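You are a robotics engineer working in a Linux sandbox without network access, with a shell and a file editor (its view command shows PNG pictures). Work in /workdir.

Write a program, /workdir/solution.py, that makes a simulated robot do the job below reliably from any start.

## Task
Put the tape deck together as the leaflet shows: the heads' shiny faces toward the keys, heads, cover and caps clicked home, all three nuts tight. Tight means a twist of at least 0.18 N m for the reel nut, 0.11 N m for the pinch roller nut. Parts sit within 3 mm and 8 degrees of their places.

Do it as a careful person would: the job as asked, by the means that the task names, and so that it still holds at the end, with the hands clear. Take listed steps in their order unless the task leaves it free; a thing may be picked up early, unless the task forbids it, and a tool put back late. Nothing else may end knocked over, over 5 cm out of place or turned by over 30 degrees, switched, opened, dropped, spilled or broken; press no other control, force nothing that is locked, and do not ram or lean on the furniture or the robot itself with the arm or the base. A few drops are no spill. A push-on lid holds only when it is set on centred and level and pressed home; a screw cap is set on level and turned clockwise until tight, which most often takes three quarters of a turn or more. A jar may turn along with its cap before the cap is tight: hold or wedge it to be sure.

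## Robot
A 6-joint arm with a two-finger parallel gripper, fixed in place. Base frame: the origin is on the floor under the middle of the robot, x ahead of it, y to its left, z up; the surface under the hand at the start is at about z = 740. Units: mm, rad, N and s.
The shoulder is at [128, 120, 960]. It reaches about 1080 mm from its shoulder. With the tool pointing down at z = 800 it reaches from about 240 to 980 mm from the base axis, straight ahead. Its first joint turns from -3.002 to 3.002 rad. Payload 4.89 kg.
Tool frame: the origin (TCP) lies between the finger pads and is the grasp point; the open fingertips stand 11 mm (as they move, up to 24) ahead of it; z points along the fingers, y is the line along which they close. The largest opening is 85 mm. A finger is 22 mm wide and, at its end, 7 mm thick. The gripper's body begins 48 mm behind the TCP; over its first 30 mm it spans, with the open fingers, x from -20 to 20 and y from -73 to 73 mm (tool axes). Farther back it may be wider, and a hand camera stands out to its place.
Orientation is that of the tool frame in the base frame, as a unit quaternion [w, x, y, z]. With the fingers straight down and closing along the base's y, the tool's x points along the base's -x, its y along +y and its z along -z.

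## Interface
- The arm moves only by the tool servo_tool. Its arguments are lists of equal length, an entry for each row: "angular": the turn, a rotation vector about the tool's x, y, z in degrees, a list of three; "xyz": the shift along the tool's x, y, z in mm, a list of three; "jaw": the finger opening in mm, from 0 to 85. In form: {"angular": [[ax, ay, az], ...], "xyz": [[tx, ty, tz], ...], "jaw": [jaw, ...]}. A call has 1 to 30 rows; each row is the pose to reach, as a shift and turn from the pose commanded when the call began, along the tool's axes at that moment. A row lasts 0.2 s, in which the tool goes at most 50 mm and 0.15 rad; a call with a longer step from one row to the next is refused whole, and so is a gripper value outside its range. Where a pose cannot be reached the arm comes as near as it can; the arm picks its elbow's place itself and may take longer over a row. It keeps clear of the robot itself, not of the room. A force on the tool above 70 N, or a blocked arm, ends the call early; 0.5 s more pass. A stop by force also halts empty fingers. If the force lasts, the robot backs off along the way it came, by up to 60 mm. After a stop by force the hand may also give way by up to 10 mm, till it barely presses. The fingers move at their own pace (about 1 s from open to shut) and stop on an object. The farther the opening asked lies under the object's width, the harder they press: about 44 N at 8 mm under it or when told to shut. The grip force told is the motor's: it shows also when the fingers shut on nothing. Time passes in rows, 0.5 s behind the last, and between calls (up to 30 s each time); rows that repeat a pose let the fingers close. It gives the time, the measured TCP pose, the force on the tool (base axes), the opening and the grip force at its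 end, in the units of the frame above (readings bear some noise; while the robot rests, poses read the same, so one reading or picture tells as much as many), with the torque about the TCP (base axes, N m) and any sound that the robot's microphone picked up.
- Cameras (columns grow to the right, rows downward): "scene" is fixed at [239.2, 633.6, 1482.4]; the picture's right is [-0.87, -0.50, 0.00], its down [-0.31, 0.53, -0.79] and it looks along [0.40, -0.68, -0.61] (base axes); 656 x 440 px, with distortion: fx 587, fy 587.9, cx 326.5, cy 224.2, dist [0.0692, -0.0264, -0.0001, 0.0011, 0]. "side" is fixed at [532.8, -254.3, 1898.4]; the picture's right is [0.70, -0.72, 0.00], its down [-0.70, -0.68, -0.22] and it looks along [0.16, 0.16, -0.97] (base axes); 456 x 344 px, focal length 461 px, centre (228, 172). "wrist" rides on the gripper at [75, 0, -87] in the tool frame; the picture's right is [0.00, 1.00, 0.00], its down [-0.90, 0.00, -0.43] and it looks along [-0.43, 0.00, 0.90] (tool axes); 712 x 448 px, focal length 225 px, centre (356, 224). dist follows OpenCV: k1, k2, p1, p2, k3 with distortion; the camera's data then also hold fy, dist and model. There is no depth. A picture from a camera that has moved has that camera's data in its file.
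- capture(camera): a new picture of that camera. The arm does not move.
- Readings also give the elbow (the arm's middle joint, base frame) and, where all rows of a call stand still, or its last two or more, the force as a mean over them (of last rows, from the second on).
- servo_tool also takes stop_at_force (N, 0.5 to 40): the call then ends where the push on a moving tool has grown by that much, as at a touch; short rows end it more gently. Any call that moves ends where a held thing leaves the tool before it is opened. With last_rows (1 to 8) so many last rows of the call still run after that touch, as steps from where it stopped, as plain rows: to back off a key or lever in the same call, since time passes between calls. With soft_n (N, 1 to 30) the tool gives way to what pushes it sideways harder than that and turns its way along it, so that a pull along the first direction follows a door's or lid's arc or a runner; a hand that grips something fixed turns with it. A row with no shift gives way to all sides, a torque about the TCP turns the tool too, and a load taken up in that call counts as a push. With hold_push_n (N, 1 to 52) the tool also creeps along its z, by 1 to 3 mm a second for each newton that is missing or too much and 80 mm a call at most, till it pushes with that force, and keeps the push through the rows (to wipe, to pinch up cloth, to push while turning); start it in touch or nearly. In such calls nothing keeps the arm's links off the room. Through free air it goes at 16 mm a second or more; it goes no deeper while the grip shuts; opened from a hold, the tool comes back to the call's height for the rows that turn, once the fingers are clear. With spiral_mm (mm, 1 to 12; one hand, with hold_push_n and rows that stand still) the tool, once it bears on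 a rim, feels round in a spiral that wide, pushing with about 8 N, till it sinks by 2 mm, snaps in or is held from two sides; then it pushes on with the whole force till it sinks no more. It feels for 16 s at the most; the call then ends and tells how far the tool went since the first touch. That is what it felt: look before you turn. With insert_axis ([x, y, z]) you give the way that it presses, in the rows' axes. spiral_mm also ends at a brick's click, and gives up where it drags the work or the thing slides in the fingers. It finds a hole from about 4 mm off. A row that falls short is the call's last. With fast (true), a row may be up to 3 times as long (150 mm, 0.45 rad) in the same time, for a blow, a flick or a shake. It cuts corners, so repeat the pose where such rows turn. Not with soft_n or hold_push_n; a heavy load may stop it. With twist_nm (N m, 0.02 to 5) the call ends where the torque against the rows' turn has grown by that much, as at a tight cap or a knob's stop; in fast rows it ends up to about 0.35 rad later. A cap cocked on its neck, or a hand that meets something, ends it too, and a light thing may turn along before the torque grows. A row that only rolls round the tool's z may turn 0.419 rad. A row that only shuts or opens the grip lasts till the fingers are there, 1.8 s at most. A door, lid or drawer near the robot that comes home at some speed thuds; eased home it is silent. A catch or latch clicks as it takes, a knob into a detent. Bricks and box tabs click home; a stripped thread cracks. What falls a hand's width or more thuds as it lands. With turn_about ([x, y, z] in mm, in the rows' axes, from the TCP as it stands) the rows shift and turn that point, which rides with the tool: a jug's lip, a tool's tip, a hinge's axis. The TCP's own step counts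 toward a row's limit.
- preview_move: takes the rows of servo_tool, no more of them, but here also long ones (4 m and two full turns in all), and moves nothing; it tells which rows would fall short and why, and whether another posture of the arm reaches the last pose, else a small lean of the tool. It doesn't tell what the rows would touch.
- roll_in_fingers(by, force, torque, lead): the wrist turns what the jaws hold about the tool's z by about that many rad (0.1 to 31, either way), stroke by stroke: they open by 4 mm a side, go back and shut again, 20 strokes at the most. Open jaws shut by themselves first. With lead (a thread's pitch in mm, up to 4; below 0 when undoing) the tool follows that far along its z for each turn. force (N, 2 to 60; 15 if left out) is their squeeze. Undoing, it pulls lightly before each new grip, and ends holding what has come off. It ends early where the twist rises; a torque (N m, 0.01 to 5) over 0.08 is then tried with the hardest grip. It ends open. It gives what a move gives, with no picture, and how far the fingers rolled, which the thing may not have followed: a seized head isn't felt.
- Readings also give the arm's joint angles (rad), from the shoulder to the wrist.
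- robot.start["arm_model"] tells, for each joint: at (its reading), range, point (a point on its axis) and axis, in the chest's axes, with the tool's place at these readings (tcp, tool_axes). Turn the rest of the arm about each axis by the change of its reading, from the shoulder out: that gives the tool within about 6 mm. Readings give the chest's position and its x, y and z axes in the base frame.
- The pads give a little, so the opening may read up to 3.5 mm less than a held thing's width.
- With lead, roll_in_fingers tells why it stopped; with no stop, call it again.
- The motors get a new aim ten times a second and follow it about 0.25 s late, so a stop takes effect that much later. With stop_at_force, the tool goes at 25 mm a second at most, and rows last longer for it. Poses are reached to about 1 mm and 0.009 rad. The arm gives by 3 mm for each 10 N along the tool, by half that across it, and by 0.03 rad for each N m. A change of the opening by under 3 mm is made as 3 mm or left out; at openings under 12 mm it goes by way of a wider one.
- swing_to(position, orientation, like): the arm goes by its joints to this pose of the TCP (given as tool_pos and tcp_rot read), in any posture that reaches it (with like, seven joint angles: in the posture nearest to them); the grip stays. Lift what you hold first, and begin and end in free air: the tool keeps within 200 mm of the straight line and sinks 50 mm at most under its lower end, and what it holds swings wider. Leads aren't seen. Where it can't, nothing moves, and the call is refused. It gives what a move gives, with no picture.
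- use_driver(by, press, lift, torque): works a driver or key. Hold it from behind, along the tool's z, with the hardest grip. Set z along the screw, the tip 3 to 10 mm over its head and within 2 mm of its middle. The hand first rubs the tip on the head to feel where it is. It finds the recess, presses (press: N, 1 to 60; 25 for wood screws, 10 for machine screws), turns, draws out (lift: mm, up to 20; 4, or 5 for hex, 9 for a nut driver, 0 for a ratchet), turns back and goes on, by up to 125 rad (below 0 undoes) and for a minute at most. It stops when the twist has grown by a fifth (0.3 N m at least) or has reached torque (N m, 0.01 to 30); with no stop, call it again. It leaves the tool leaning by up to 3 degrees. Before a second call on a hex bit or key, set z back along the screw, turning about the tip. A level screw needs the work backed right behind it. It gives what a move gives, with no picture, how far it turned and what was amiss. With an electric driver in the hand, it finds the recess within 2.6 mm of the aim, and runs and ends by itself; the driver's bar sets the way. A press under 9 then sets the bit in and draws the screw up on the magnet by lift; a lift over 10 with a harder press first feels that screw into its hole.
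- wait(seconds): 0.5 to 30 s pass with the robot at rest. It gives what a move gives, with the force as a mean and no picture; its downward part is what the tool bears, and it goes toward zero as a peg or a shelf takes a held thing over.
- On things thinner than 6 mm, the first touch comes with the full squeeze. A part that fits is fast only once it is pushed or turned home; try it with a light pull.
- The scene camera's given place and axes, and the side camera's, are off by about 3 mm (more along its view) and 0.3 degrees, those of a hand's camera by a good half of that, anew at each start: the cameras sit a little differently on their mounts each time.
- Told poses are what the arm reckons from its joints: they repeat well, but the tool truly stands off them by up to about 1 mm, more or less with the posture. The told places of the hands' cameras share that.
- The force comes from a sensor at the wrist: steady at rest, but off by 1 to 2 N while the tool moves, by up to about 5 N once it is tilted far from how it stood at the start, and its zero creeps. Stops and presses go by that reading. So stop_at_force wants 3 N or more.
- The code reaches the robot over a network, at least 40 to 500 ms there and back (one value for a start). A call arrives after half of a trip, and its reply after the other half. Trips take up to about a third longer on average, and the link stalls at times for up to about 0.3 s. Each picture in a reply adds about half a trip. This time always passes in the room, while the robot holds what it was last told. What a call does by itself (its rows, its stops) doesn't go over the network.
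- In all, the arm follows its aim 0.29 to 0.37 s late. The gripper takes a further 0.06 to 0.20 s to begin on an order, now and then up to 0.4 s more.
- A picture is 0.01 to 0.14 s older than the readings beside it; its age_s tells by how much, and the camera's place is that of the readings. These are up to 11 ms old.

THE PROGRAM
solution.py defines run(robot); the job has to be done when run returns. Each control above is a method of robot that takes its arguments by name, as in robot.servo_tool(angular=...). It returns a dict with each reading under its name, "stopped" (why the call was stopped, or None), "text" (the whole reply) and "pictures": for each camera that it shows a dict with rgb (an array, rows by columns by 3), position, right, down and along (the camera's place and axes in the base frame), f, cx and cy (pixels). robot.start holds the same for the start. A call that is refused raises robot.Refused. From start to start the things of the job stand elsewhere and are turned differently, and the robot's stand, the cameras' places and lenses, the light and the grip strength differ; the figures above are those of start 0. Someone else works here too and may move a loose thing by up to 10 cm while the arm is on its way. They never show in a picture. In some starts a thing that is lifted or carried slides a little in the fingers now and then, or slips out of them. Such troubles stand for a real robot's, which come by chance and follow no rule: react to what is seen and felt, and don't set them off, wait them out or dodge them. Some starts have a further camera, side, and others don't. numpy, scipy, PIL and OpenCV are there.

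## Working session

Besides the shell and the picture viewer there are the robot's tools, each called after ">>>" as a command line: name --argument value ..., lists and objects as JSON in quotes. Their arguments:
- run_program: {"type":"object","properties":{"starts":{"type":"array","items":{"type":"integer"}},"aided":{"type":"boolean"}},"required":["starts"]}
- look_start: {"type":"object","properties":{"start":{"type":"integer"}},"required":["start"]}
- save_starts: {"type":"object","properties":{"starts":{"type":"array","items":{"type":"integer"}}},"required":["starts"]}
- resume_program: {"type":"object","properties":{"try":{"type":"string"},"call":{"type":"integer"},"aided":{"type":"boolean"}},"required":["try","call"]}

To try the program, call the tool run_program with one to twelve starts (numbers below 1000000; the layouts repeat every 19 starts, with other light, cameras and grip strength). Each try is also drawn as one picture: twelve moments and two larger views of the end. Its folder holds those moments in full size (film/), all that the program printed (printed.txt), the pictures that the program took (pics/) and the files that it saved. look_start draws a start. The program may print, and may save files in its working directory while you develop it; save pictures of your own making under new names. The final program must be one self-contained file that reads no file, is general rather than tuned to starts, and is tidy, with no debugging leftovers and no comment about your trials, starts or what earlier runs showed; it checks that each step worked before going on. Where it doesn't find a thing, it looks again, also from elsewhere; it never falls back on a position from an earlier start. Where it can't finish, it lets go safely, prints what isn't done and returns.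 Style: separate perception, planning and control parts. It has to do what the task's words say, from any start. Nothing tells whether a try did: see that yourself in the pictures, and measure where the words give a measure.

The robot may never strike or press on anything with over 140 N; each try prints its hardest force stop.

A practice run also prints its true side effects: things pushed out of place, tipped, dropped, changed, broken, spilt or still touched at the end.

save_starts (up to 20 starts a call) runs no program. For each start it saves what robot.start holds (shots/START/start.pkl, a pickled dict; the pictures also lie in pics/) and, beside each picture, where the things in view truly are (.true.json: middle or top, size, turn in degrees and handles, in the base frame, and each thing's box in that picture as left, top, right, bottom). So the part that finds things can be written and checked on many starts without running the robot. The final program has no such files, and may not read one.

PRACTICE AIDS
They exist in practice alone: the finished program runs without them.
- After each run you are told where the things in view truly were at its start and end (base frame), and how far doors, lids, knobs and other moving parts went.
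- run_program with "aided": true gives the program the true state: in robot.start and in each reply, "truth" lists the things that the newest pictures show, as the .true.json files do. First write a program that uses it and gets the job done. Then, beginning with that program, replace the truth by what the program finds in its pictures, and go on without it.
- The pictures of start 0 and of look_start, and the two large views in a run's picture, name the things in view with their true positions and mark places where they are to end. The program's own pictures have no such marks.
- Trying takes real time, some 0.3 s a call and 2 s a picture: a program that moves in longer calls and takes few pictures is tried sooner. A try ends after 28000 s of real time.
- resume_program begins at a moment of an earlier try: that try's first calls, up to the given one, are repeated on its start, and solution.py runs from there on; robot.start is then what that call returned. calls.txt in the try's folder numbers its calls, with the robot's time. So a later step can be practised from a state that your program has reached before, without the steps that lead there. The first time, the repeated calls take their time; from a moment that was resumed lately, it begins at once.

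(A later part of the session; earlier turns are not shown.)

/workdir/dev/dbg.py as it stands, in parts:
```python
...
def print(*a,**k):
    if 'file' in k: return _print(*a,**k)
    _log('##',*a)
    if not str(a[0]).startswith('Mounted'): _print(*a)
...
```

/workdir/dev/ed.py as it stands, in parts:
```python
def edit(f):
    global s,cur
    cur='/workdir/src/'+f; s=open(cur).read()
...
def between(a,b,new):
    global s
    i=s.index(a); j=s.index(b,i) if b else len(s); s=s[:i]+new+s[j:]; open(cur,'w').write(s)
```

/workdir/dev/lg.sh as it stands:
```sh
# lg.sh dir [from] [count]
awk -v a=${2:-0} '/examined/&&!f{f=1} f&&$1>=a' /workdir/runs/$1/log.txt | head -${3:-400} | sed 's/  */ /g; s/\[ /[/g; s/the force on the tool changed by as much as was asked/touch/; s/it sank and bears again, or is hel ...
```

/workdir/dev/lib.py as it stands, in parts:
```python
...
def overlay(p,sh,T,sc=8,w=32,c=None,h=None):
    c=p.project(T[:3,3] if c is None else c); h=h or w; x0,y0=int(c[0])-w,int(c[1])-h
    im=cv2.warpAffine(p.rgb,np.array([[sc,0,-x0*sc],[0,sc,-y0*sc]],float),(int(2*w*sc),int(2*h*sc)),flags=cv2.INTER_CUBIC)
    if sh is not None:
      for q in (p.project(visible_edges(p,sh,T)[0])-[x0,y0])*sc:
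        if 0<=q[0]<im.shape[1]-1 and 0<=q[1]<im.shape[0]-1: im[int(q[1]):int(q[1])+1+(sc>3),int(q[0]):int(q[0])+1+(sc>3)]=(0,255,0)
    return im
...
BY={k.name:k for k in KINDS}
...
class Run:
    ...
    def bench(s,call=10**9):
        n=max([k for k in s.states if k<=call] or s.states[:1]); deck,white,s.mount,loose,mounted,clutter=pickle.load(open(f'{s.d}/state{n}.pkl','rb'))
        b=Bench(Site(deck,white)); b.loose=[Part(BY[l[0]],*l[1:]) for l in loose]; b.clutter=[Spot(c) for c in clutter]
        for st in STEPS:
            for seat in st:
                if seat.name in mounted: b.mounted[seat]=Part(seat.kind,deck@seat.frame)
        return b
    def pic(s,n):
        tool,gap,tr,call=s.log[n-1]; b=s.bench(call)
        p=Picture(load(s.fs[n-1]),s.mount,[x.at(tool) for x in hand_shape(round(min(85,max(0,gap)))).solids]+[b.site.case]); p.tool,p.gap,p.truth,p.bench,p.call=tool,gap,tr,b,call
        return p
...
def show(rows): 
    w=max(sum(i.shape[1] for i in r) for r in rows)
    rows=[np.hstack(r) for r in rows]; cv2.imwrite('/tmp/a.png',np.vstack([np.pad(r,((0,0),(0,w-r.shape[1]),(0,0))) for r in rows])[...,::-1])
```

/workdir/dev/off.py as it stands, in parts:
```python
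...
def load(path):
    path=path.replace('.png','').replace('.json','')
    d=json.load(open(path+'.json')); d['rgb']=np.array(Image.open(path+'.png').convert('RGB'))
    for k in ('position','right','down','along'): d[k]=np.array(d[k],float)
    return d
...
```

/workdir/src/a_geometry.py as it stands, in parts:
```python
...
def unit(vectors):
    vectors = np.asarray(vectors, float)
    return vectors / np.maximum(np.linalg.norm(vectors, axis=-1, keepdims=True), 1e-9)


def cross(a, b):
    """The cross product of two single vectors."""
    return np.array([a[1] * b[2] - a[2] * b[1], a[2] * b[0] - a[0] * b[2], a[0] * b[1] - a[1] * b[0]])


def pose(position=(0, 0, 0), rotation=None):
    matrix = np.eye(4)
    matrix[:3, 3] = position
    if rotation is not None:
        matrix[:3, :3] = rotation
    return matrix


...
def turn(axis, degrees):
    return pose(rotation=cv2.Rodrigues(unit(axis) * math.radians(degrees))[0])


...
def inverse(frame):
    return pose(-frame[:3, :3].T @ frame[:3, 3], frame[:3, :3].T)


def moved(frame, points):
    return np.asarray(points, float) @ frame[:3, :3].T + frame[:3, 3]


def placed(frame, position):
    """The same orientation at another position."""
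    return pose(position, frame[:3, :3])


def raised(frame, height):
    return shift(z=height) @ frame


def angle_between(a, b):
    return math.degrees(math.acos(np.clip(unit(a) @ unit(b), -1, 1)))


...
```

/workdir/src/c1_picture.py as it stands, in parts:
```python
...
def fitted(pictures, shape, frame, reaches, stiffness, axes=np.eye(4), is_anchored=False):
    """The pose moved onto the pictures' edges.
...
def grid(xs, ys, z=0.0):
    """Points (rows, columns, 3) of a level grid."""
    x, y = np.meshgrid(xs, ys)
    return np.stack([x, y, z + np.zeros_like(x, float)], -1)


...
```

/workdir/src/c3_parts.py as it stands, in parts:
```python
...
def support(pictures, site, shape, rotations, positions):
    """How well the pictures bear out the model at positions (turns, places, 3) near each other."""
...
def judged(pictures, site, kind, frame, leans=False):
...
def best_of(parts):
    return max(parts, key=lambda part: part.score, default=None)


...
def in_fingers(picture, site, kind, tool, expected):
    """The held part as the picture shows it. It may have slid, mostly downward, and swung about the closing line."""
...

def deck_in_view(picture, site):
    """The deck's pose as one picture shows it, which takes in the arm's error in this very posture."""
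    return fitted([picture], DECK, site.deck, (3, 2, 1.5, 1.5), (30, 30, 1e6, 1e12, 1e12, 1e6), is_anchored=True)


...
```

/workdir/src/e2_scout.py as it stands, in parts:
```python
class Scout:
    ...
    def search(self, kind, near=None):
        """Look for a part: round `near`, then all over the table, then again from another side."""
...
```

```bash
cd /workdir && cat > dev/slides.py <<'E'
import re,sys,glob,numpy as np
for d in sorted(sum([glob.glob('/workdir/runs/'+a) for a in sys.argv[1:]],[])):
    plan='';n=0
    for l in open(d+'/log.txt'):
        if 'PLAN' in l: plan=l
        m=re.search(r'inhand \[(.*?)\] (-?\d+) e(\S+) c(\S+) pic (\d+) err\[(.*?)\] tilt(\d+)',l)
        if m:
            n+=1
            dd=np.array(m[1].split(),float); err=np.array(m[6].split(),float); t=dd-err
            name=' '.join(plan.split()[2:4]); toseat='] up' not in plan.split('->')[1][:28]
            if np.abs(t).max()>2.4 or abs(int(m[2]))>4 or np.abs(err).max()>2.4 or int(m[7]) not in (0,1,2,88,89,90,91,92,178,179,180):
                print(d[-11:],l.split()[0],name,'seat' if toseat else 'rest','true',t.round(1),'tilt',m[7],'| seen',dd,m[2],'e',m[3],'pic',m[5])
    print(d[-11:],n,'looks')
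E
python dev/slides.py '015_*' '017_*'; grep -h "##" runs/017_*/log.txt | grep -v Mounted; tail -qn1 runs/017_*/log.txt
```

```text
/015_start0 8 looks
015_start21 191 playback head rest true [ 1.3 -0.5 -0.8] tilt 92 | seen [ 0.4 -0.5  2.5] 1 e 0.36 pic 80
015_start21 337 guide roller seat true [ 0.  -1.6  0.2] tilt 0 | seen [ 0.8 -0.6  2.7] 0 e 0.61 pic 114
015_start21 351 guide roller rest true [-0.2  0.3 -0.7] tilt 3 | seen [ 0.2 -0.7 -0.9] 5 e 0.58 pic 117
015_start21 383 roller cap rest true [-1.6 -0.5 -0.6] tilt 3 | seen [ 0.2 -0.9 -0.1] 0 e 0.52 pic 125
015_start21 23 looks
015_start26 204 playback head rest true [-3.8  6.1  2.3] tilt 90 | seen [0.7 0.6 0.3] 1 e 0.38 pic 87
015_start26 223 playback head seat true [-0.6 -0.1  8.3] tilt 180 | seen [0.2 0.2 1.3] 0 e 0.32 pic 92
015_start26 15 looks
015_start46 459 roller cap rest true [-0.6 -0.3  1.3] tilt 80 | seen [-0.7  0.3  3.8] -5 e 0.35 pic 151
015_start46 479 roller cap rest true [-0.5 -0.6  0. ] tilt 25 | seen [-0.2  0.3  1.4] 0 e 0.55 pic 156
015_start46 582 reel nut seat true [0.2 0.9 0. ] tilt 0 | seen [-0.3  0.5  2.7] 0 e 0.46 pic 179
015_start46 21 looks
015_start68 339 head cover seat true [-0.6  0.7 -5.9] tilt 2 | seen [-1.2 -0.2 -3.5] -1 e 0.50 pic 128
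015_start68 9 looks
015_start93 326 roller cap rest true [-0.3  0.  -1.4] tilt 100 | seen [-0.3  1.3  0.3] 0 e 0.50 pic 109
015_start93 12 looks
017_start20 223 record head seat true [0.3 1.5 0.6] tilt 1 | seen [-0.5 -1.5  0.8] 24 e 0.26 pic 92
017_start20 551 reel nut seat true [-0.4  0.4  0.6] tilt 0 | seen [-0.1  0.3  1.7] 5 e 0.46 pic 153
017_start20 596 reel nut rest true [ 1.1  0.4 -1. ] tilt 6 | seen [0.1 0.9 0.8] -1 e 0.60 pic 156
017_start20 21 looks
017_start22 19 looks
017_start23 240 head cover rest true [16.5  0.6  3.3] tilt 104 | seen [11.2  0.7  4.9] -16 e 0.39 pic 94
017_start23 316 pinch roller rest true [ 0.8 -0.3 -1.4] tilt 3 | seen [-0.3  0.4 -2.1] 0 e 0.53 pic 112
017_start23 405 guide roller rest true [ 3.7  0.2 -4.6] tilt 4 | seen [ 0.4  0.3 -1.9] -1 e 0.26 pic 120
017_start23 524 take-up reel seat true [ 1.2  0.5 -5.2] tilt 0 | seen [-0.2  0.7 -2.2] -1 e 0.33 pic 146
017_start23 21 looks
017_start24 169 erase head seat true [-0.5  0.9  1.7] tilt 0 | seen [ 0.4 -0.9  0.6] 19 e 0.51 pic 77
017_start24 171 erase head seat true [-1.2 -1.4 -1.8] tilt 70 | seen [ 1.9 -0.4 -0.4] -1 e 0.34 pic 78
017_start24 190 erase head seat true [-0.6  1.4  0.9] tilt 1 | seen [ 0.1  0.2 -0. ] 19 e 0.48 pic 83
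017_start24 192 erase head seat true [-0.4 -0.8 -0.6] tilt 70 | seen [ 1.8 -0.1  0. ] 0 e 0.40 pic 84
017_start24 211 erase head seat true [-0.6 -0.5  1.8] tilt 0 | seen [ 0.5 -0.1 -0.7] 0 e 0.38 pic 89
017_start24 269 playback head rest true [ 0.2 -1.2 -0.1] tilt 90 | seen [ 0.7 -0.1  2.8] 1 e 0.36 pic 101
017_start24 289 playback head seat true [-0.6  0.6  1.6] tilt 1 | seen [-0.  -0.4  0.7] 10 e 0.49 pic 106
017_start24 561 guide roller seat true [-0.5 -1.7  0.1] tilt 0 | seen [ 1.  -0.3  2.6] 1 e 0.51 pic 174
017_start24 714 reel nut rest true [-1.4 -0.7 -1. ] tilt 9 | seen [-0.2 -0.8 -0.7] -5 e 0.68 pic 201
017_start24 26 looks
017_start25 22 looks
017_start28 246 playback head seat true [ 0.1  2.5 -2. ] tilt 7 | seen [-0.1 -0.  -0.8] 0 e 0.32 pic 97
017_start28 431 guide roller seat true [-0.3 -0.7 -0.5] tilt 0 | seen [-0.3 -0.6  2.9] 0 e 0.50 pic 125
017_start28 444 roller cap seat true [-0.3 -0.6  0.5] tilt 2 | seen [-0.3  0.   4.1] -1 e 0.51 pic 128
017_start28 458 roller cap rest true [-1.3 -0.7 -0.9] tilt 6 | seen [-0.  -0.7  0.7] 0 e 0.37 pic 131
017_start28 595 reel nut rest true [-0.8  0.1 -0.6] tilt 5 | seen [-0.1 -1.   1.3] -1 e 0.64 pic 154
017_start28 21 looks
654 ## The tape deck is together.
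299 ## Again: the pinch roller nut has moved
602 ## The tape deck is together.
623 ## The tape deck is together.
169 ## Again: the erase head slid too far in the fingers
190 ## Again: the erase head slid too far in the fingers
303 ## Again: the playback head is not on its seat
371 ## Again: the playback head left the fingers
772 ## The tape deck is together.
632 ## The tape deck is together.
182 ## Again: the record head has moved
654 ## The tape deck is together.
654 cpu 134.960710585 MB 461 sim 1956.6
602 cpu 160.523851508 MB 450 sim 1635.2
623 cpu 165.699277455 MB 460 sim 1833.2
772 cpu 230.654966279 MB 468 sim 2085.5
632 cpu 167.485726477 MB 447 sim 1743.5
654 cpu 145.510653085 MB 437 sim 1906.9
```

```bash
cd /workdir && cat dev/lib.py && cat dev/t23.py
```

```text
import pickle,time,json,glob,sys,os
for f in sorted(glob.glob('/workdir/src/[a-e]*.py')): exec(compile(open(f).read(),f,'exec'))
sys.path.insert(0,'/workdir/dev')
from off import load, save
np.set_printoptions(suppress=True,precision=2,linewidth=200)
def loadrun(d):
    d=glob.glob(f'/workdir/runs/{d}')[0]
    deck,mount,log=pickle.load(open(d+'/log.pkl','rb'))
    fs=sorted(glob.glob(d+'/pics/*wrist.png'))[1:]
    out=[]
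    for f,l in zip(fs,log):
        p=Picture(load(f),mount,[s.at(l[1]) for s in hand_shape(round(min(85,l[2]))).solids]); p.tag=l[0]; p.file=f; p.log=l; out.append(p)
    return deck,mount,out
def overlay(p,sh,T,sc=8,w=32,c=None,h=None):
    c=p.project(T[:3,3] if c is None else c); h=h or w; x0,y0=int(c[0])-w,int(c[1])-h
    im=cv2.warpAffine(p.rgb,np.array([[sc,0,-x0*sc],[0,sc,-y0*sc]],float),(int(2*w*sc),int(2*h*sc)),flags=cv2.INTER_CUBIC)
    if sh is not None:
      for q in (p.project(visible_edges(p,sh,T)[0])-[x0,y0])*sc:
        if 0<=q[0]<im.shape[1]-1 and 0<=q[1]<im.shape[0]-1: im[int(q[1]):int(q[1])+1+(sc>3),int(q[0]):int(q[0])+1+(sc>3)]=(0,255,0)
    return im
def S(step=2.03): return Shape([],step,hidden=[box((0,1),(0,1),(-999,-998))])
def groups(ps):
    out=[]
    for p in ps:
        if isinstance(p.tag,str): continue
        if out and np.allclose(out[-1][0],p.tag[0]): out[-1][2].append(p)
        else: out.append([p.tag[0],p.tag[1],[p]])
    return out
def truth(s):
    out=[]
    for f in glob.glob(f'/workdir/shots/{s}/pics/*.true.json'):
        for t in json.load(open(f))['things']:
            if not any(t['centre']==o['centre'] for o in out): out.append(t)
    return out
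def near(ps,c): return min(groups(ps),key=lambda g:np.linalg.norm(g[0]-c))[2]
BY={k.name:k for k in KINDS}
def loadsite(d):
    deck,mount,ps=loadrun(d); c='/tmp/cal_'+d+'.pkl'
    if not os.path.exists(c):
        for p in ps: p.frame=p.told
        pickle.dump(calibrate(ps[:16],placed(deck,[*deck[:2,3],749.])),open(c,'wb'))
    deck,mount=pickle.load(open(c,'rb'))
    for p in ps: p.frame=p.told@mount; p.tidy()
    site=Site(deck,white_of(ps[:4],deck))
    for p in ps: p.blockers.append(site.case)
    return site,ps
class Run:
    def __init__(s,d):
        s.d=glob.glob(f'/workdir/runs/{d}')[0]; s.log=pickle.load(open(s.d+'/pics.pkl','rb')) if os.path.exists(s.d+'/pics.pkl') else []
        s.fs=sorted(glob.glob(s.d+'/pics/*wrist.png')); s.fs=s.fs[len(s.fs)-len(s.log):]
        s.states=sorted(int(os.path.basename(f)[5:-4]) for f in glob.glob(s.d+'/state*.pkl'))
    def bench(s,call=10**9):
        n=max([k for k in s.states if k<=call] or s.states[:1]); deck,white,s.mount,loose,mounted,clutter=pickle.load(open(f'{s.d}/state{n}.pkl','rb'))
        b=Bench(Site(deck,white)); b.loose=[Part(BY[l[0]],*l[1:]) for l in loose]; b.clutter=[Spot(c) for c in clutter]
        for st in STEPS:
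            for seat in st:
                if seat.name in mounted: b.mounted[seat]=Part(seat.kind,deck@seat.frame)
        return b
    def pic(s,n):
        tool,gap,tr,call=s.log[n-1]; b=s.bench(call)
        p=Picture(load(s.fs[n-1]),s.mount,[x.at(tool) for x in hand_shape(round(min(85,max(0,gap)))).solids]+[b.site.case]); p.tool,p.gap,p.truth,p.bench,p.call=tool,gap,tr,b,call
        return p
SEAT={s.name:s for st in STEPS for s in st}
def show(rows): 
    w=max(sum(i.shape[1] for i in r) for r in rows)
    rows=[np.hstack(r) for r in rows]; cv2.imwrite('/tmp/a.png',np.vstack([np.pad(r,((0,0),(0,w-r.shape[1]),(0,0))) for r in rows])[...,::-1])
exec(open('/workdir/dev/lib.py').read())
for d in sys.argv[1:]:
    r=Run(d)
    for n,name,exp in pickle.load(open(r.d+'/inhand.pkl','rb')):
        p=r.pic(n); k=BY[name]; t=time.time(); a=in_fingers(p,p.bench.site,k,p.tool,exp); out=f'{n} {name} {a.position-exp[:3,3]} e{a.edges:.2f} {time.time()-t:.1f}s |'
        for dz,sw in ((4,0),(7,0),(3,15),(0,-20)):
            piv=placed(p.tool,moved(p.tool,[0,0,20])); e=raised(piv@turn(Y,sw)@inverse(piv)@exp,dz); c=in_fingers(p,p.bench.site,k,p.tool,e)
            out+=f' {(c.position-a.position).round(1)} {angle_between(c.frame[:3,2],a.frame[:3,2]):.0f}'
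        print(out.replace('  ',' '))
```

```bash
cd /workdir && cat > dev/t30.py <<'E'
exec(open('/workdir/dev/lib.py').read())
rows=[[],[],[]]
for d,n in (('017_start24',77),('017_start24',83),('017_start24',106),('017_start20',92),('017_start28',97)):
    r=Run(d); _,name,exp=[x for x in pickle.load(open(r.d+'/inhand.pkl','rb')) if x[0]==n][0]
    p=r.pic(n); k=BY[name]; a=in_fingers(p,p.bench.site,k,p.tool,exp)
    c=exp[:3,3]
    rows[0].append(overlay(p,None,exp,4,32,c)); rows[1].append(overlay(p,k.shape,exp,4,32,c)); rows[2].append(overlay(p,k.shape,a.frame,4,32,c))
show(rows)
E
python dev/t30.py; W=200 sh dev/lg.sh 017_start23 225 12;  W=200 sh dev/lg.sh 017_start23 395 16; W=200 sh dev/lg.sh 017_start23 515 12; W=200 sh dev/lg.sh 017_start28 236 18
```

```text
225 inhand [-0.6 0.1 0.3] 0 e0.35 c-0.02 pic 91 err[-1.2 -0.1 1.7] tilt1
225 deck [-0.1 0.3]
227 t 464.8 [731.3 -45.1 853.2] F [-1.9 -0.7 -0.8] gap 18.0 r 8: touch 
227 lower [0.5 -0.3 9.1]
228 push 9 {'spiral_mm': 2.5} at [1.2 0.2 3.6]
229 t 484.9 [732.4 -45.1 842.9] F [-3.9 -1.1 11.1] gap 18.0 snap 
229 push 15 {} at [1. 0.1 -0.7]
232 on_seat 1 [-0. -0.1 0.9] e0.51 c0.16 pic 92 err[-1.8 0.7 1.9] tilt1
232 ## Mounted: playback head
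232 PLAN head cover [653.8 -324.8 764.9] up[-1. 5. 9.] s671 e0.60 c0.63 leans -> [513.3 -399.3 799. ] up[1. 0. 0.] lean 42>50 tip[40.1 0. 1.9] cost 19.4 cpu 121
235 there True head cover [654.4 -326.1 764.9] up[-1. 5. 9.] s813 e0.65 c0.76 pic 93 err[-1.7 1.4 1.4] tilt26
238 took gap 32.8
396 on_seat 1 [-0.1 -0.2 0.5] e0.59 c0.15 pic 118 
396 ## Mounted: pinch roller nut
396 PLAN guide roller [652.5 387.5 752.5] up[0. -6. 8.] s71 e0.52 c0.01 leans -> [593.2 360.7 747.1] up[0. 0. 1.] lean 26>10 tip[0.3 0. -2. ] cost 9.7 cpu 143
399 there True guide roller [652.4 387.6 752.5] up[0. -6. 8.] s75 e0.50 c0.10 pic 119 err[-1.5 -0.5 0.5] tilt33
402 took gap 23.8
405 inhand [0.4 0.3 -1.9] -1 e0.26 c0.21 pic 120 err[-3.3 0.1 2.7] tilt4
405 deck [0. 0.]
406 t 1066.5 [589.3 360.6 772.8] F [-1.9 -1.1 -0.2] gap 23.8 r 12: touch 
406 lower [0.2 -0. 5. ]
415 add guide roller [595. 361.1 747.1] up[0. 0. 10.] s130 e0.55 c0.73 True
415 PLAN guide roller [595. 361.1 747.1] up[0. 0. 10.] s130 e0.55 c0.73 -> left guide roller up[-0. -0. 1.] lean 0>0 tip[0. 0. -4.] cost 2.2 cpu 144
418 there True guide roller [595.2 361.8 747.1] up[0. 0. 10.] s111 e0.51 c0.73 pic 124 err[-2. 0.1 0.1] tilt0
421 took gap 23.8
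423 inhand [-0.9 -0.2 1.1] -1 e0.76 c-0.46 pic 125 err[-1.2 0.3 1.3] tilt0
423 deck [-0.2 0.2]
425 t 1102.5 [734.4 106.4 837. ] F [-1. -0.7 0.5] gap 23.8 r 19: touch 
516 on_seat 1 [0.2 -0.2 -0.1] e0.66 c0.38 pic 144 err[-1.9 0.5 0.9] tilt0
516 ## Mounted: supply reel
516 PLAN take-up reel [911.9 -341.4 755.1] up[-0. -0. 10.] s1296 e0.70 c0.56 -> take-up reel up[-0. -0. 1.] lean 5>5 tip[-0.1 0.2 -2. ] cost 3.3 cpu 161
519 there True take-up reel [911.6 -341. 755.1] up[-0. -0. 10.] s1032 e0.53 c0.56 pic 145 err[-1.1 0.6 0.1] tilt0
522 took gap 53.6
524 inhand [-0.2 0.7 -2.2] -1 e0.33 c-0.33 pic 146 err[-1.4 0.2 3. ] tilt0
524 deck [-0.1 0.5]
526 t 1351.3 [834.2 -92.2 848.8] F [-1. -0.7 1.2] gap 53.6 r 20: touch 
526 lower [0.2 -0.3 1.7]
527 t 1357.3 [834.6 -91.7 848.5] F [-2.8 -0.8 7.2] gap 53.6 r 8: sank [0.6, 0.4, 0.1] 
527 push 9 {'spiral_mm': 2.5} at [0.5 0.2 1.3]
530 on_seat 1 [-0.5 -0. -0.1] e0.61 c0.00 pic 147 err[-1.7 0.3 0.9] tilt0
238 add playback head [394.5 266.1 748. ] up[10. 0. -0.] s169 e0.50 c0.42 True
238 PLAN playback head [394.5 266.1 748. ] up[10. 0. -0.] s169 e0.50 c0.42 -> playback head up[0. -0. 1.] lean 50>40 tip[2.9 0. -1.2] cost 10.3 cpu 100
241 there True playback head [393.9 265.6 748. ] up[10. 0. -0.] s158 e0.63 c0.65 pic 96 err[0. -1. 0.] tilt90
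244 took gap 18.1
246 inhand [-0.1 -0. -0.8] 0 e0.32 c0.09 pic 97 err[-0.2 -2.5 1.2] tilt7
246 deck [0.5 0.6]
248 t 509.6 [632.4 2.6 853.4] F [0. 0.2 1. ] gap 18.1 r 7: touch 
248 lower [-0.2 0.2 8.7]
249 push 9 {'spiral_mm': 2.5} at [0.3 1. 3.4]
250 push 15 {} at [0.5 0.9 3. ]
253 on_seat 1 [-0. 0.2 4.3] e0.49 c0.00 pic 98 err[0.2 -1.7 1.3] tilt1
260 on_seat 3 [-0.7 0.5 3.8] e0.53 c0.48 pic 101 err[0.5 -1. 0.8] tilt1
263 t 552.4 [632. 20.1 863.4] F [-0.5 -0.3 0.6] gap 0.0 r 12: touch 
264 t 554.9 [632.1 19.9 859.2] F [-7.2 1.2 27.9] gap 0.0 snap 
264 push 36.0 {} at [632.1 19.9 859.2]
266 pressed ['snap']
267 on_seat 1 [0.1 -0. 0.3] e0.56 c0.32 pic 102 err[-0.1 -1.8 1.3] tilt0
267 ## Mounted: playback head
```

View /tmp/a.png

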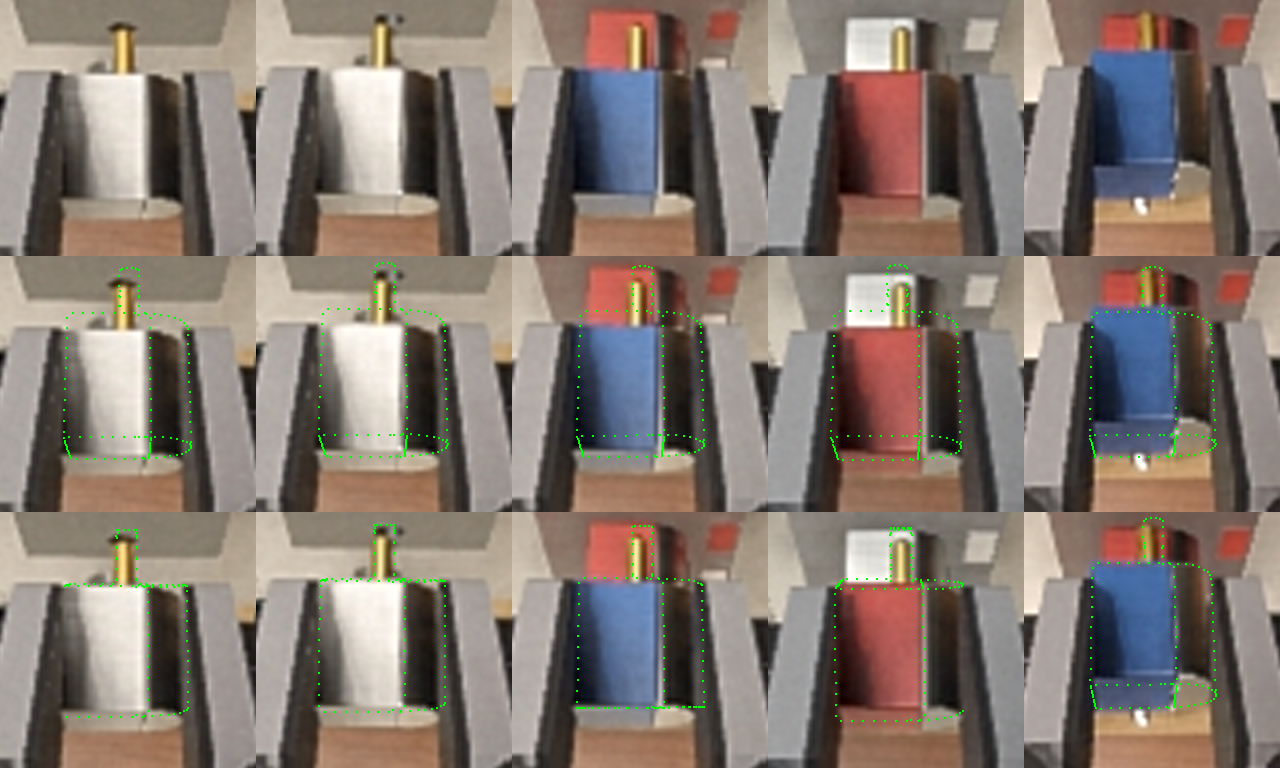

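```bash
cd /workdir && cat > dev/t31.py <<'E'
exec(open('/workdir/dev/lib.py').read())
# collect candidates for the in-hand look
def cands(picture, site, kind, tool, expected):
    across = tool[:3, 1]
    level = unit(cross(across, Z))
    axes = pose(rotation=np.array([level, across, cross(level, across)]).T)
    swings, slides = np.arange(-30, 31, 5), grid(np.arange(-4, 4.1, 1.0), np.arange(-9, 6.1, 1.0)).reshape(-1, 3)
    pivot = placed(tool, moved(tool, [0, 0, 20]))
    frames = np.array([pivot @ turn(Y, swing) @ inverse(pivot) @ expected for swing in swings])
    positions = frames[:, None, :3, 3] + slides[:, :2] @ axes[:3, [0, 2]].T
    scores = support([picture], site, kind.shape, frames[:, :3, :3], positions)
    scores -= 0.01 * np.abs(scores).max() * (np.abs(swings[:, None]) / 4 + np.abs(slides[:, :2]) @ [3, 1])
    swing, slide = np.unravel_index(scores.argmax(), scores.shape)
    out=[]
    starts=[expected, placed(expected,positions[6,scores[6].argmax()]),placed(frames[swing], positions[swing, slide])]
    starts+=[raised(expected,dz) for dz in (2,-2.5,-5,-7.5)]
    for frame in starts:
        frame = fitted([picture], kind.shape, frame, (4, 3, 2, 2, 1.5), (25, 5, 2, 1e6, 1e4, 1e6), axes, True)
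        out.append(judged([picture], site, kind, frame))
    return out
res=[]
for d in sorted(glob.glob('/workdir/runs/01[57]_*')):
    d=os.path.basename(d); r=Run(d)
    # offset of told frame from the truth: from the seated parts
    offs=[]
    for l in open(r.d+'/log.txt'):
        if 'on_seat' in l and 'err[' in l: offs.append(np.array(l.split('err[')[1].split(']')[0].split(),float))
    off=np.median(offs,0)*[1,1,0.5]
    for n,name,exp in pickle.load(open(r.d+'/inhand.pkl','rb')):
        p=r.pic(n); k=BY[name]
        t=[t for t in p.truth if t.get('name')==name and 'centre' in t]
        if not t: continue
        cs=cands(p,p.bench.site,k,p.tool,exp)
        cen=lambda f:moved(f,[0,0,-4 if 'head' in name else 0])
        t=min(t,key=lambda t:np.linalg.norm(cen(exp)-t['centre']))
        row=lambda f:(*(cen(f)-t['centre']-off),angle_between(f[:3,2],Z)-t['tilt'],angle_between(f[:3,2],exp[:3,2]))
        res.append((d,n,name,row(exp),[(row(c.frame),c.edges,c.colour,c.score) for c in cs]))
pickle.dump(res,open('/tmp/inh.pkl','wb'))
E
time python dev/t31.py; cat > dev/t32.py <<'E'
import pickle,numpy as np
np.set_printoptions(suppress=True,precision=1,linewidth=200)
res=[r for r in pickle.load(open('/tmp/inh.pkl','rb')) if not (r[0]=='015_start26' and r[1] in (87,92))]
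def ev(name,f,show=False):
    E=np.array([f(r) for r in res]); lat=np.linalg.norm(E[:,:2],axis=1)
    print(name,'lat rms %.2f'%np.sqrt((lat**2).mean()),'>1.8:',(lat>1.8).sum(),'>2.5:',(lat>2.5).sum(),'z rms %.2f'%np.sqrt((E[:,2]**2).mean()),'tilt>5:',(abs(E[:,3])>5).sum(),len(E))
    if show:
        for r,e,l in zip(res,E,lat):
            if l>1.8 or abs(e[3])>5 or abs(e[2])>3: print('   ',r[:3],e,np.array(r[3]),[round(c[1],2) for c in r[4]])
ev('none',lambda r:r[3])
ev('local',lambda r:r[4][0][0])
def old(r):
    c=r[4]; b=c[2] if c[2][1]>c[0][1]+.08 else c[0]
    return b[0] if b[1]>.3 else r[3]
ev('old',old)
for name,idx,pen in (('a',[0,1,2],[0,.04,.15]),('b',[0,1,2,3,4,5,6],[0,.04,.15,.02,.03,.04,.05]),('c',[0,2,3,4,5,6],[0,.15,.02,.03,.04,.05]),('d',[0,3,4,5,6],[0,.02,.03,.04,.05])):
    def f(r):
        c=r[4]; b=c[max(zip(idx,pen),key=lambda a:c[a[0]][1]-a[1])[0]]
        return b[0] if b[1]>.3 else r[3]
    ev(name,f,name=='b')
E
python dev/t32.py
```

```text
none lat rms 1.86 >1.8: 66 >2.5: 12 z rms 1.01 tilt>5: 8 216
local lat rms 1.55 >1.8: 26 >2.5: 6 z rms 1.17 tilt>5: 7 216
old lat rms 1.25 >1.8: 29 >2.5: 5 z rms 1.14 tilt>5: 8 216
a lat rms 1.56 >1.8: 27 >2.5: 5 z rms 1.23 tilt>5: 7 216
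b lat rms 1.55 >1.8: 25 >2.5: 5 z rms 1.27 tilt>5: 7 216
    ('015_start21', 80, 'playback head') [-2.2  0.7  2.8 -2.8  1.2] [-2.6  1.2  0.4 -1.7  0. ] [np.float64(0.36), np.float64(0.33), np.float64(0.33), np.float64(0.35), np.float64(0.19), np.float64(0.19), np.float64(0.23)]
    ('015_start26', 75, 'erase head') [-0.4  2.6 -1.4  0.   0. ] [-1.9  2.6 -0.1  0.   0. ] [np.float64(0.3), np.float64(0.54), np.float64(0.54), np.float64(0.15), np.float64(0.54), np.float64(0.29), np.float64(0.3)]
    ('015_start26', 80, 'erase head') [-2.3  2.1  0.3 -0.3  0.7] [-2.6  1.7 -0.7 -0.9  0. ] [np.float64(0.53), np.float64(0.53), np.float64(0.53), np.float64(0.53), np.float64(0.31), np.float64(0.29), np.float64(0.15)]
    ('015_start26', 101, 'record head') [-1.6  1.7 -0.2 -0.4  0.3] [-1.8  1.3 -1.1 -0.7  0. ] [np.float64(0.49), np.float64(0.49), np.float64(0.49), np.float64(0.49), np.float64(0.28), np.float64(0.29), np.float64(0.26)]
    ('015_start26', 115, 'head cover') [-2.2  2.3  0.4 -0.1  0. ] [-3.1  1.6  0.4 -0.1  0. ] [np.float64(0.58), np.float64(0.58), np.float64(0.58), np.float64(0.6), np.float64(0.41), np.float64(0.35), np.float64(0.31)]
    ('015_start26', 142, 'head cover') [-0.1  1.9 -0.4 -0.2  0.2] [-1.5  1.8  1.5  0.   0. ] [np.float64(0.3), np.float64(0.36), np.float64(0.36), np.float64(0.25), np.float64(0.28), np.float64(0.25), np.float64(0.19)]
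    ('015_start26', 154, 'head cover') [-1.1  1.7  0.1  0.   0.2] [-1.9  1.8  1.4  0.2  0. ] [np.float64(0.3), np.float64(0.33), np.float64(0.33), np.float64(0.3), np.float64(0.3), np.float64(0.2), np.float64(0.18)]
    ('015_start26', 166, 'head cover') [-1.3  1.8  0.3 -0.1  0.1] [-1.8  1.5  1.2 -0.1  0. ] [np.float64(0.32), np.float64(0.34), np.float64(0.34), np.float64(0.33), np.float64(0.31), np.float64(0.2), np.float64(0.16)]
    ('015_start46', 69, 'erase head') [ 1.   0.2 -3.6  0.1  0. ] [ 1.2 -0.7  0.   0.1  0. ] [np.float64(0.51), np.float64(0.55), np.float64(0.51), np.float64(0.29), np.float64(0.56), np.float64(0.55), np.float64(0.56)]
    ('015_start46', 151, 'roller cap') [ 1.  -1.   4.2 20.   0.1] [ 1.1 -1.  -1.7 19.9  0. ] [np.float64(0.21), np.float64(0.36), np.float64(0.35), np.float64(0.33), np.float64(0.2), np.float64(0.21), np.float64(0.19)]
    ('015_start93', 77, 'record head') [-0.2 -1.8  0.7 -0.6  0.1] [ 0.4 -1.9  0.2 -0.7  0. ] [np.float64(0.43), np.float64(0.42), np.float64(0.38), np.float64(0.44), np.float64(0.31), np.float64(0.3), np.float64(0.19)]
    ('015_start93', 91, 'capstan sleeve') [ 0.1 -2.4 -0.9  0.1  0. ] [ 0.1 -2.4 -0.9  0.1  0. ] [np.float64(0.21), np.float64(0.26), np.float64(0.28), np.float64(0.27), np.float64(0.26), np.float64(0.18), np.float64(0.22)]
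    ('015_start93', 106, 'roller cap') [ 0.  -2.3 -2.5  0.   0.2] [ 0.2 -2.3 -0.   0.2  0. ] [np.float64(0.47), np.float64(0.5), np.float64(0.55), np.float64(0.28), np.float64(0.56), np.float64(0.55), np.float64(0.14)]
    ('017_start20', 130, 'roller cap') [-0.5 -2.1 -1.8  0.8  0.7] [ 0.2 -2.4 -0.8  0.2  0. ] [np.float64(0.48), np.float64(0.48), np.float64(0.48), np.float64(0.26), np.float64(0.49), np.float64(0.48), np.float64(0.14)]
    ('017_start23', 86, 'playback head') [ 0.9 -0.9 -4.2 -0.2  0. ] [ 1.3 -1.3 -0.8 -0.2  0. ] [np.float64(0.47), np.float64(0.55), np.float64(0.51), np.float64(0.26), np.float64(0.56), np.float64(0.55), np.float64(0.52)]
    ('017_start23', 94, 'head cover') [-14.6  -1.3  -4.9 -13.6   0. ] [-14.6  -1.3  -4.9 -13.6   0. ] [np.float64(0.24), np.float64(0.24), np.float64(0.39), np.float64(0.22), np.float64(0.25), np.float64(0.18), np.float64(0.16)]
    ('017_start23', 120, 'guide roller') [-2.2 -0.3 -2.2 -3.   0.9] [-2.1 -0.9  4.2 -3.9  0. ] [np.float64(0.26), np.float64(0.41), np.float64(0.32), np.float64(0.15), np.float64(0.35), np.float64(0.41), np.float64(0.41)]
    ('017_start23', 131, 'roller cap') [-0.1 -1.9 -1.3  0.6  0.7] [ 0.6 -2.  -2.1  0.1  0. ] [np.float64(0.48), np.float64(0.5), np.float64(0.5), np.float64(0.5), np.float64(0.46), np.float64(0.13), np.float64(0.14)]
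    ('017_start24', 78, 'erase head') [ 2.   0.8  0.9 19.4  0.6] [ 0.1  1.2  1.4 20.   0. ] [np.float64(0.22), np.float64(0.34), np.float64(0.34), np.float64(0.23), np.float64(0.2), np.float64(0.26), np.float64(0.24)]
    ('017_start24', 84, 'erase head') [ 1.1  0.5  0.1 19.2  0.4] [-0.7  0.6  0.1 19.6  0. ] [np.float64(0.24), np.float64(0.4), np.float64(0.4), np.float64(0.25), np.float64(0.33), np.float64(0.34), np.float64(0.34)]
    ('017_start24', 165, 'pinch roller') [-1.7 -0.9 -0.9 -0.9  0.1] [-2.  -0.4 -0.2 -1.   0. ] [np.float64(0.51), np.float64(0.52), np.float64(0.52), np.float64(0.51), np.float64(0.51), np.float64(0.2), np.float64(0.21)]
    ('017_start24', 201, 'reel nut') [ 0.4 -0.3 -0.  -7.1  1.9] [ 0.3  0.6  0.6 -8.9  0. ] [np.float64(0.54), np.float64(0.54), np.float64(0.68), np.float64(0.5), np.float64(0.53), np.float64(0.22), np.float64(0.13)]
    ('017_start25', 72, 'erase head') [-0.2 -2.1 -1.3  0.   0. ] [-1.8 -2.3 -0.3  0.   0. ] [np.float64(0.52), np.float64(0.36), np.float64(0.29), np.float64(0.22), np.float64(0.48), np.float64(0.4), np.float64(0.2)]
    ('017_start25', 83, 'playback head') [-0.4 -1.2 -3.5 -0.3  0. ] [-2.  -1.5 -0.2 -0.3  0. ] [np.float64(0.3), np.float64(0.3), np.float64(0.45), np.float64(0.23), np.float64(0.6), np.float64(0.58), np.float64(0.53)]
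    ('017_start25', 100, 'capstan sleeve') [-1.5 -1.2 -2.6  0.2  0. ] [-2.5 -1.  -0.4  0.3  0. ] [np.float64(0.45), np.float64(0.44), np.float64(0.44), np.float64(0.18), np.float64(0.45), np.float64(0.4), np.float64(0.2)]
    ('017_start25', 128, 'roller cap') [-2.1 -0.5  2.1 -1.4  0.2] [-2.3 -0.6 -0.1 -1.6  0. ] [np.float64(0.41), np.float64(0.42), np.float64(0.42), np.float64(0.42), np.float64(0.18), np.float64(0.2), np.float64(0.21)]
    ('017_start28', 66, 'erase head') [ 0.1  2.2 -1.7 -0.5  0.7] [ 0.4  2.4 -0.9  0.2  0. ] [np.float64(0.55), np.float64(0.56), np.float64(0.56), np.float64(0.5), np.float64(0.57), np.float64(0.52), np.float64(0.24)]
    ('017_start28', 92, 'playback head') [1.  2.6 3.4 0.4 0. ] [1.2 3.2 0.  0.4 0. ] [np.float64(0.38), np.float64(0.42), np.float64(0.42), np.float64(0.41), np.float64(0.39), np.float64(0.25), np.float64(0.28)]
    ('017_start28', 97, 'playback head') [-0.3 -0.8  0.7 -6.6  0.4] [-0.2 -0.7  1.5 -6.8  0. ] [np.float64(0.32), np.float64(0.31), np.float64(0.31), np.float64(0.28), np.float64(0.33), np.float64(0.28), np.float64(0.27)]
    ('017_start28', 125, 'guide roller') [-0.1  1.8  2.9  0.2  0.3] [0.2 2.4 0.  0.1 0. ] [np.float64(0.5), np.float64(0.48), np.float64(0.48), np.float64(0.5), np.float64(0.13), np.float64(0.16), np.float64(0.23)]
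    ('017_start28', 128, 'roller cap') [-0.1  2.   2.6 -1.8  0.5] [ 0.2  2.3 -1.  -1.7  0. ] [np.float64(0.36), np.float64(0.51), np.float64(0.51), np.float64(0.51), np.float64(0.18), np.float64(0.2), np.float64(0.21)]
    ('017_start28', 131, 'roller cap') [ 1.2  1.7  1.1 -5.3  0.4] [ 1.2  2.4  0.3 -5.8  0. ] [np.float64(0.37), np.float64(0.37), np.float64(0.37), np.float64(0.36), np.float64(0.26), np.float64(0.14), np.float64(0.17)]
c lat rms 1.55 >1.8: 25 >2.5: 5 z rms 1.31 tilt>5: 7 216
d lat rms 1.55 >1.8: 25 >2.5: 5 z rms 1.31 tilt>5: 7 216
real	1m3.846s
user	0m59.811s
sys	0m3.416s
```

```bash
cd /workdir && python - <<'E'
exec(open('dev/ed.py').read())
edit('src/c3_parts.py')
between("    swing, slide = np.unravel_index(scores.argmax(), scores.shape)\n    parts = []","def deck_in_view",'''    swing, slide = np.unravel_index(scores.argmax(), scores.shape)
    unswung = len(swings) // 2
    parts = []
    for doubt, frame in ((0, expected), (0.04, placed(expected, positions[unswung, scores[unswung].argmax()])),
                         (0.16, placed(frames[swing], positions[swing, slide]))):
        frame = fitted([picture], kind.shape, frame, (4, 3, 2, 2, 1.5), (25, 5, 2, 1e6, 1e4, 1e6), axes, True)
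        parts.append(judged([picture], site, kind, frame))
        parts[-1].score = parts[-1].edges - doubt
    return best_of(parts)


''')
E
cat dev/ed.py; sed -n '/^def in_fingers/,/^def on_seat/p' src/c3_parts.py; for s in 20 22 23 24 25 28; do grep -h -E "  roll|torque|twist" runs/017_start$s/log.txt | sed 's/  */ /g' | cut -c1-150; done; grep -B3 -A8 "has moved" runs/017_start2[28]/log.txt -h | sed 's/  */ /g' | cut -c1-170
```

```text
def edit(f):
    global s,cur
    cur='/workdir/src/'+f; s=open(cur).read()
def rep(a,b):
    global s
    assert a in s,a
    s=s.replace(a,b,1); open(cur,'w').write(s)
def between(a,b,new):
    global s
    i=s.index(a); j=s.index(b,i) if b else len(s); s=s[:i]+new+s[j:]; open(cur,'w').write(s)
def in_fingers(picture, site, kind, tool, expected):
    """The held part as the picture shows it. It may have slid, mostly downward, and swung about the closing line."""
    across = tool[:3, 1]
    level = unit(cross(across, Z))
    axes = pose(rotation=np.array([level, across, cross(level, across)]).T)
    swings, slides = np.arange(-30, 31, 5), grid(np.arange(-4, 4.1, 1.0), np.arange(-9, 6.1, 1.0)).reshape(-1, 3)
    pivot = placed(tool, moved(tool, [0, 0, 20]))
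    frames = np.array([pivot @ turn(Y, swing) @ inverse(pivot) @ expected for swing in swings])
    positions = frames[:, None, :3, 3] + slides[:, :2] @ axes[:3, [0, 2]].T
    scores = support([picture], site, kind.shape, frames[:, :3, :3], positions)
    scores -= 0.01 * scores.max() * (np.abs(swings[:, None]) / 4 + np.abs(slides[:, :2]) @ [3, 1])
    swing, slide = np.unravel_index(scores.argmax(), scores.shape)
    parts = []
    for frame in (expected, placed(frames[swing], positions[swing, slide])):
        frame = fitted([picture], kind.shape, frame, (4, 3, 2, 2, 1.5), (25, 5, 2, 1e6, 1e4, 1e6), axes, True)
        parts.append(judged([picture], site, kind, frame))
    return parts[int(parts[1].edges > parts[0].edges + 0.08)]


def deck_in_view(picture, site):
    """The deck's pose as one picture shows it, which takes in the arm's error in this very posture."""
    return fitted([picture], DECK, site.deck, (3, 2, 1.5, 1.5), (30, 30, 1e6, 1e12, 1e12, 1e6), is_anchored=True)


def on_seat(pictures, site, seat):
409 t 1102.8 [713. -93.6 853.7] F [-0.2 -0.2 0.4] gap 31.6 the twist at the wrist rose to the torque asked for 0.017
409 roll True [713. -93.6 853.7] 0.017 2 1102.8
586 t 1664.8 [837. 52.4 865.3] F [-0.5 -0.1 -0.2] gap 41.5 the twist at the wrist rose to the torque asked for 1.396
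586 roll True [837. 52.4 865.3] 1.396 3 1664.8
651 t 1952.5 [836.6 -91.9 866. ] F [-0.7 -0.3 0.1] gap 41.5 the twist at the wrist rose to the torque asked for 1.396
651 roll True [836.6 -91.9 866. ] 1.396 3 1952.5
391 t 932.6 [571.2 366.2 852.6] F [ 0.2 -0.2 -0.2] gap 31.6 the twist at the wrist rose to the torque asked for 0.0
391 roll True [571.2 366.2 852.6] 0.0 2 932.6
553 t 1397.3 [555.7 558.3 864.1] F [ 0.1 -0.3 -0.1] gap 41.2 the twist at the wrist rose to the torque asked for 1.414
553 roll True [555.7 558.3 864.1] 1.414 3 1397.3
599 t 1632.1 [657.9 456. 863.7] F [-0.4 -0. -0. ] gap 41.2 the twist at the wrist rose to the torque asked for 1.414
599 roll True [657.9 456. 863.7] 1.414 3 1632.1
394 t 1037.7 [711.5 -94.2 852.5] F [-1.1 -1.6 0.3] gap 31.7 the twist at the wrist rose to the torque asked for 0.489
394 roll True [711.5 -94.2 852.5] 0.489 2 1037.7
574 t 1596.3 [835.8 52.4 864.4] F [-1.6 -1.3 -0.8] gap 41.8 the twist at the wrist rose to the torque asked for 1.396
574 roll True [835.8 52.4 864.4] 1.396 3 1596.3
620 t 1829.8 [835.9 -91.6 864.5] F [-1.5 -0.4 0.2] gap 41.8 the twist at the wrist rose to the torque asked for 1.501
620 roll True [835.9 -91.6 864.5] 1.501 3 1829.8
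534 t 1310.2 [663.6 -92.9 854.8] F [-0.1 -0.6 -0.3] gap 31.7 the twist at the wrist rose to the torque asked for 0.017
534 roll True [663.6 -92.9 854.8] 0.017 2 1310.2
704 t 1820.3 [787.2 52.8 865.3] F [-0.7 -0.3 -1.7] gap 41.5 the twist at the wrist rose to the torque asked for 1.466
704 roll True [787.2 52.8 865.3] 1.466 3 1820.3
769 t 2082.1 [787.6 -91.2 864.4] F [-0.4 -0.3 -0.2] gap 41.5 the twist at the wrist rose to the torque asked for 1.466
769 roll True [787.6 -91.2 864.4] 1.466 3 2082.1
365 t 915.8 [713.8 -43.3 853.6] F [-0.3 -0.1 0.3] gap 31.5 the twist at the wrist rose to the torque asked for 0.332
365 roll True [713.8 -43.3 853.6] 0.332 2 915.8
583 t 1494.9 [836.9 102.4 864.5] F [-0.3 -0.3 0.1] gap 41.4 the twist at the wrist rose to the torque asked for 1.431
583 roll True [836.9 102.4 864.5] 1.431 3 1494.9
629 t 1740.4 [837.5 -41.9 864.2] F [-0.4 0.2 0.5] gap 41.4 the twist at the wrist rose to the torque asked for 1.431
629 roll True [837.5 -41.9 864.2] 1.431 3 1740.4
408 t 1071.6 [613.1 -45.5 854.7] F [-0.6 -0.3 0.5] gap 31.6 the twist at the wrist rose to the torque asked for 0.017
408 roll True [613.1 -45.5 854.7] 0.017 2 1071.6
585 t 1630.0 [737.6 100.9 863.1] F [-0.1 -0.3 0.2] gap 41.3 the twist at the wrist rose to the torque asked for 1.431
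585 roll True [737.6 100.9 863.1] 1.431 3 1630.0
651 t 1903.2 [737.2 -43.3 863.8] F [-0.1 -0.1 0. ] gap 41.3 the twist at the wrist rose to the torque asked for 1.431
651 roll True [737.2 -43.3 863.8] 1.431 3 1903.2
295 ## Mounted: pinch roller
295 PLAN pinch roller nut [658.3 281.1 755.8] up[-0. 0. 10.] s109 e0.57 c0.71 -> pinch roller nut up[-0. -0. 1.] lean 0>0 tip[ 0. 0. -2.2] cost 2.3 cpu 130
299 there False pinch roller nut [658.6 281.6 755.8] up[-0. 0. 10.] s-13 e0.12 c0.06 pic 107 
299 ## Again: the pinch roller nut has moved
320 add pinch roller nut [721.2 228.1 755.8] up[ 0. 0. 10.] s102 e0.55 c0.66 True
320 examined 1 missing [] clutter [([972.0, 83.0, 746.0], 122)]
320 PLAN pinch roller nut [721.2 228.1 755.8] up[ 0. 0. 10.] s102 e0.55 c0.66 -> pinch roller nut up[-0. -0. 1.] lean 0>0 tip[ 0. 0. -2.2] cost 2.3 cpu 133
323 there True pinch roller nut [721.2 227.8 755.8] up[ 0. 0. 10.] s106 e0.62 c0.47 pic 118 
326 took gap 20.8
328 inhand [ 0.3 -0.5 -0.2] 0 e0.48 c-0.13 pic 119 
328 deck [-0.3 -0.1]
330 t 615.4 [571. 367.1 858.7] F [ 0.3 -0.2 0.2] gap 20.8 r 11: the force on the tool changed by as much as was asked 
--
179 ## Mounted: erase head
179 PLAN record head [510. 298.9 748. ] up[10. -0. -0.] s157 e0.49 c0.82 -> [375.3 508.5 748. ] up[1. 0. 0.] lean 0>0 tip[-4. 0. -0.] cost 15.2 cpu 88
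182 there False record head [509.9 299.3 748. ] up[10. -0. -0.] s-124 e0.03 c-1.00 pic 77 err[ 71.2 -42.5 0. ] tilt90
182 ## Again: the record head has moved
203 add record head [440. 340.5 748. ] up[10. 0. -0.] s196 e0.52 c0.82 True
203 examined 1 missing [] clutter [([688.0, -527.0, 746.0], 114)]
203 PLAN record head [440. 340.5 748. ] up[10. 0. -0.] s196 e0.52 c0.82 -> record head up[ 0. -0. 1.] lean 50>40 tip[ 2.9 0. -1.2] cost 10.3 cpu 92
206 there True record head [439.4 340.7 748. ] up[10. 0. -0.] s127 e0.50 c0.86 pic 88 err[ 0.8 -1.1 0. ] tilt90
209 took gap 18.1
212 inhand [-0.4 0. -1. ] 0 e0.47 c-0.05 pic 89 err[0.5 0. 0.6] tilt1
212 deck [0.4 0.3]
214 t 422.1 [633.1 30.8 853.4] F [-0.7 1.1 1.2] gap 18.1 r 8: the force on the tool changed by as much as was asked Traceback (most recent call last):
  File "<stdin>", line 2, in <module>
  File "<string>", line 3, in edit
FileNotFoundError: [Errno 2] No such file or directory: '/workdir/src/src/c3_parts.py'
```

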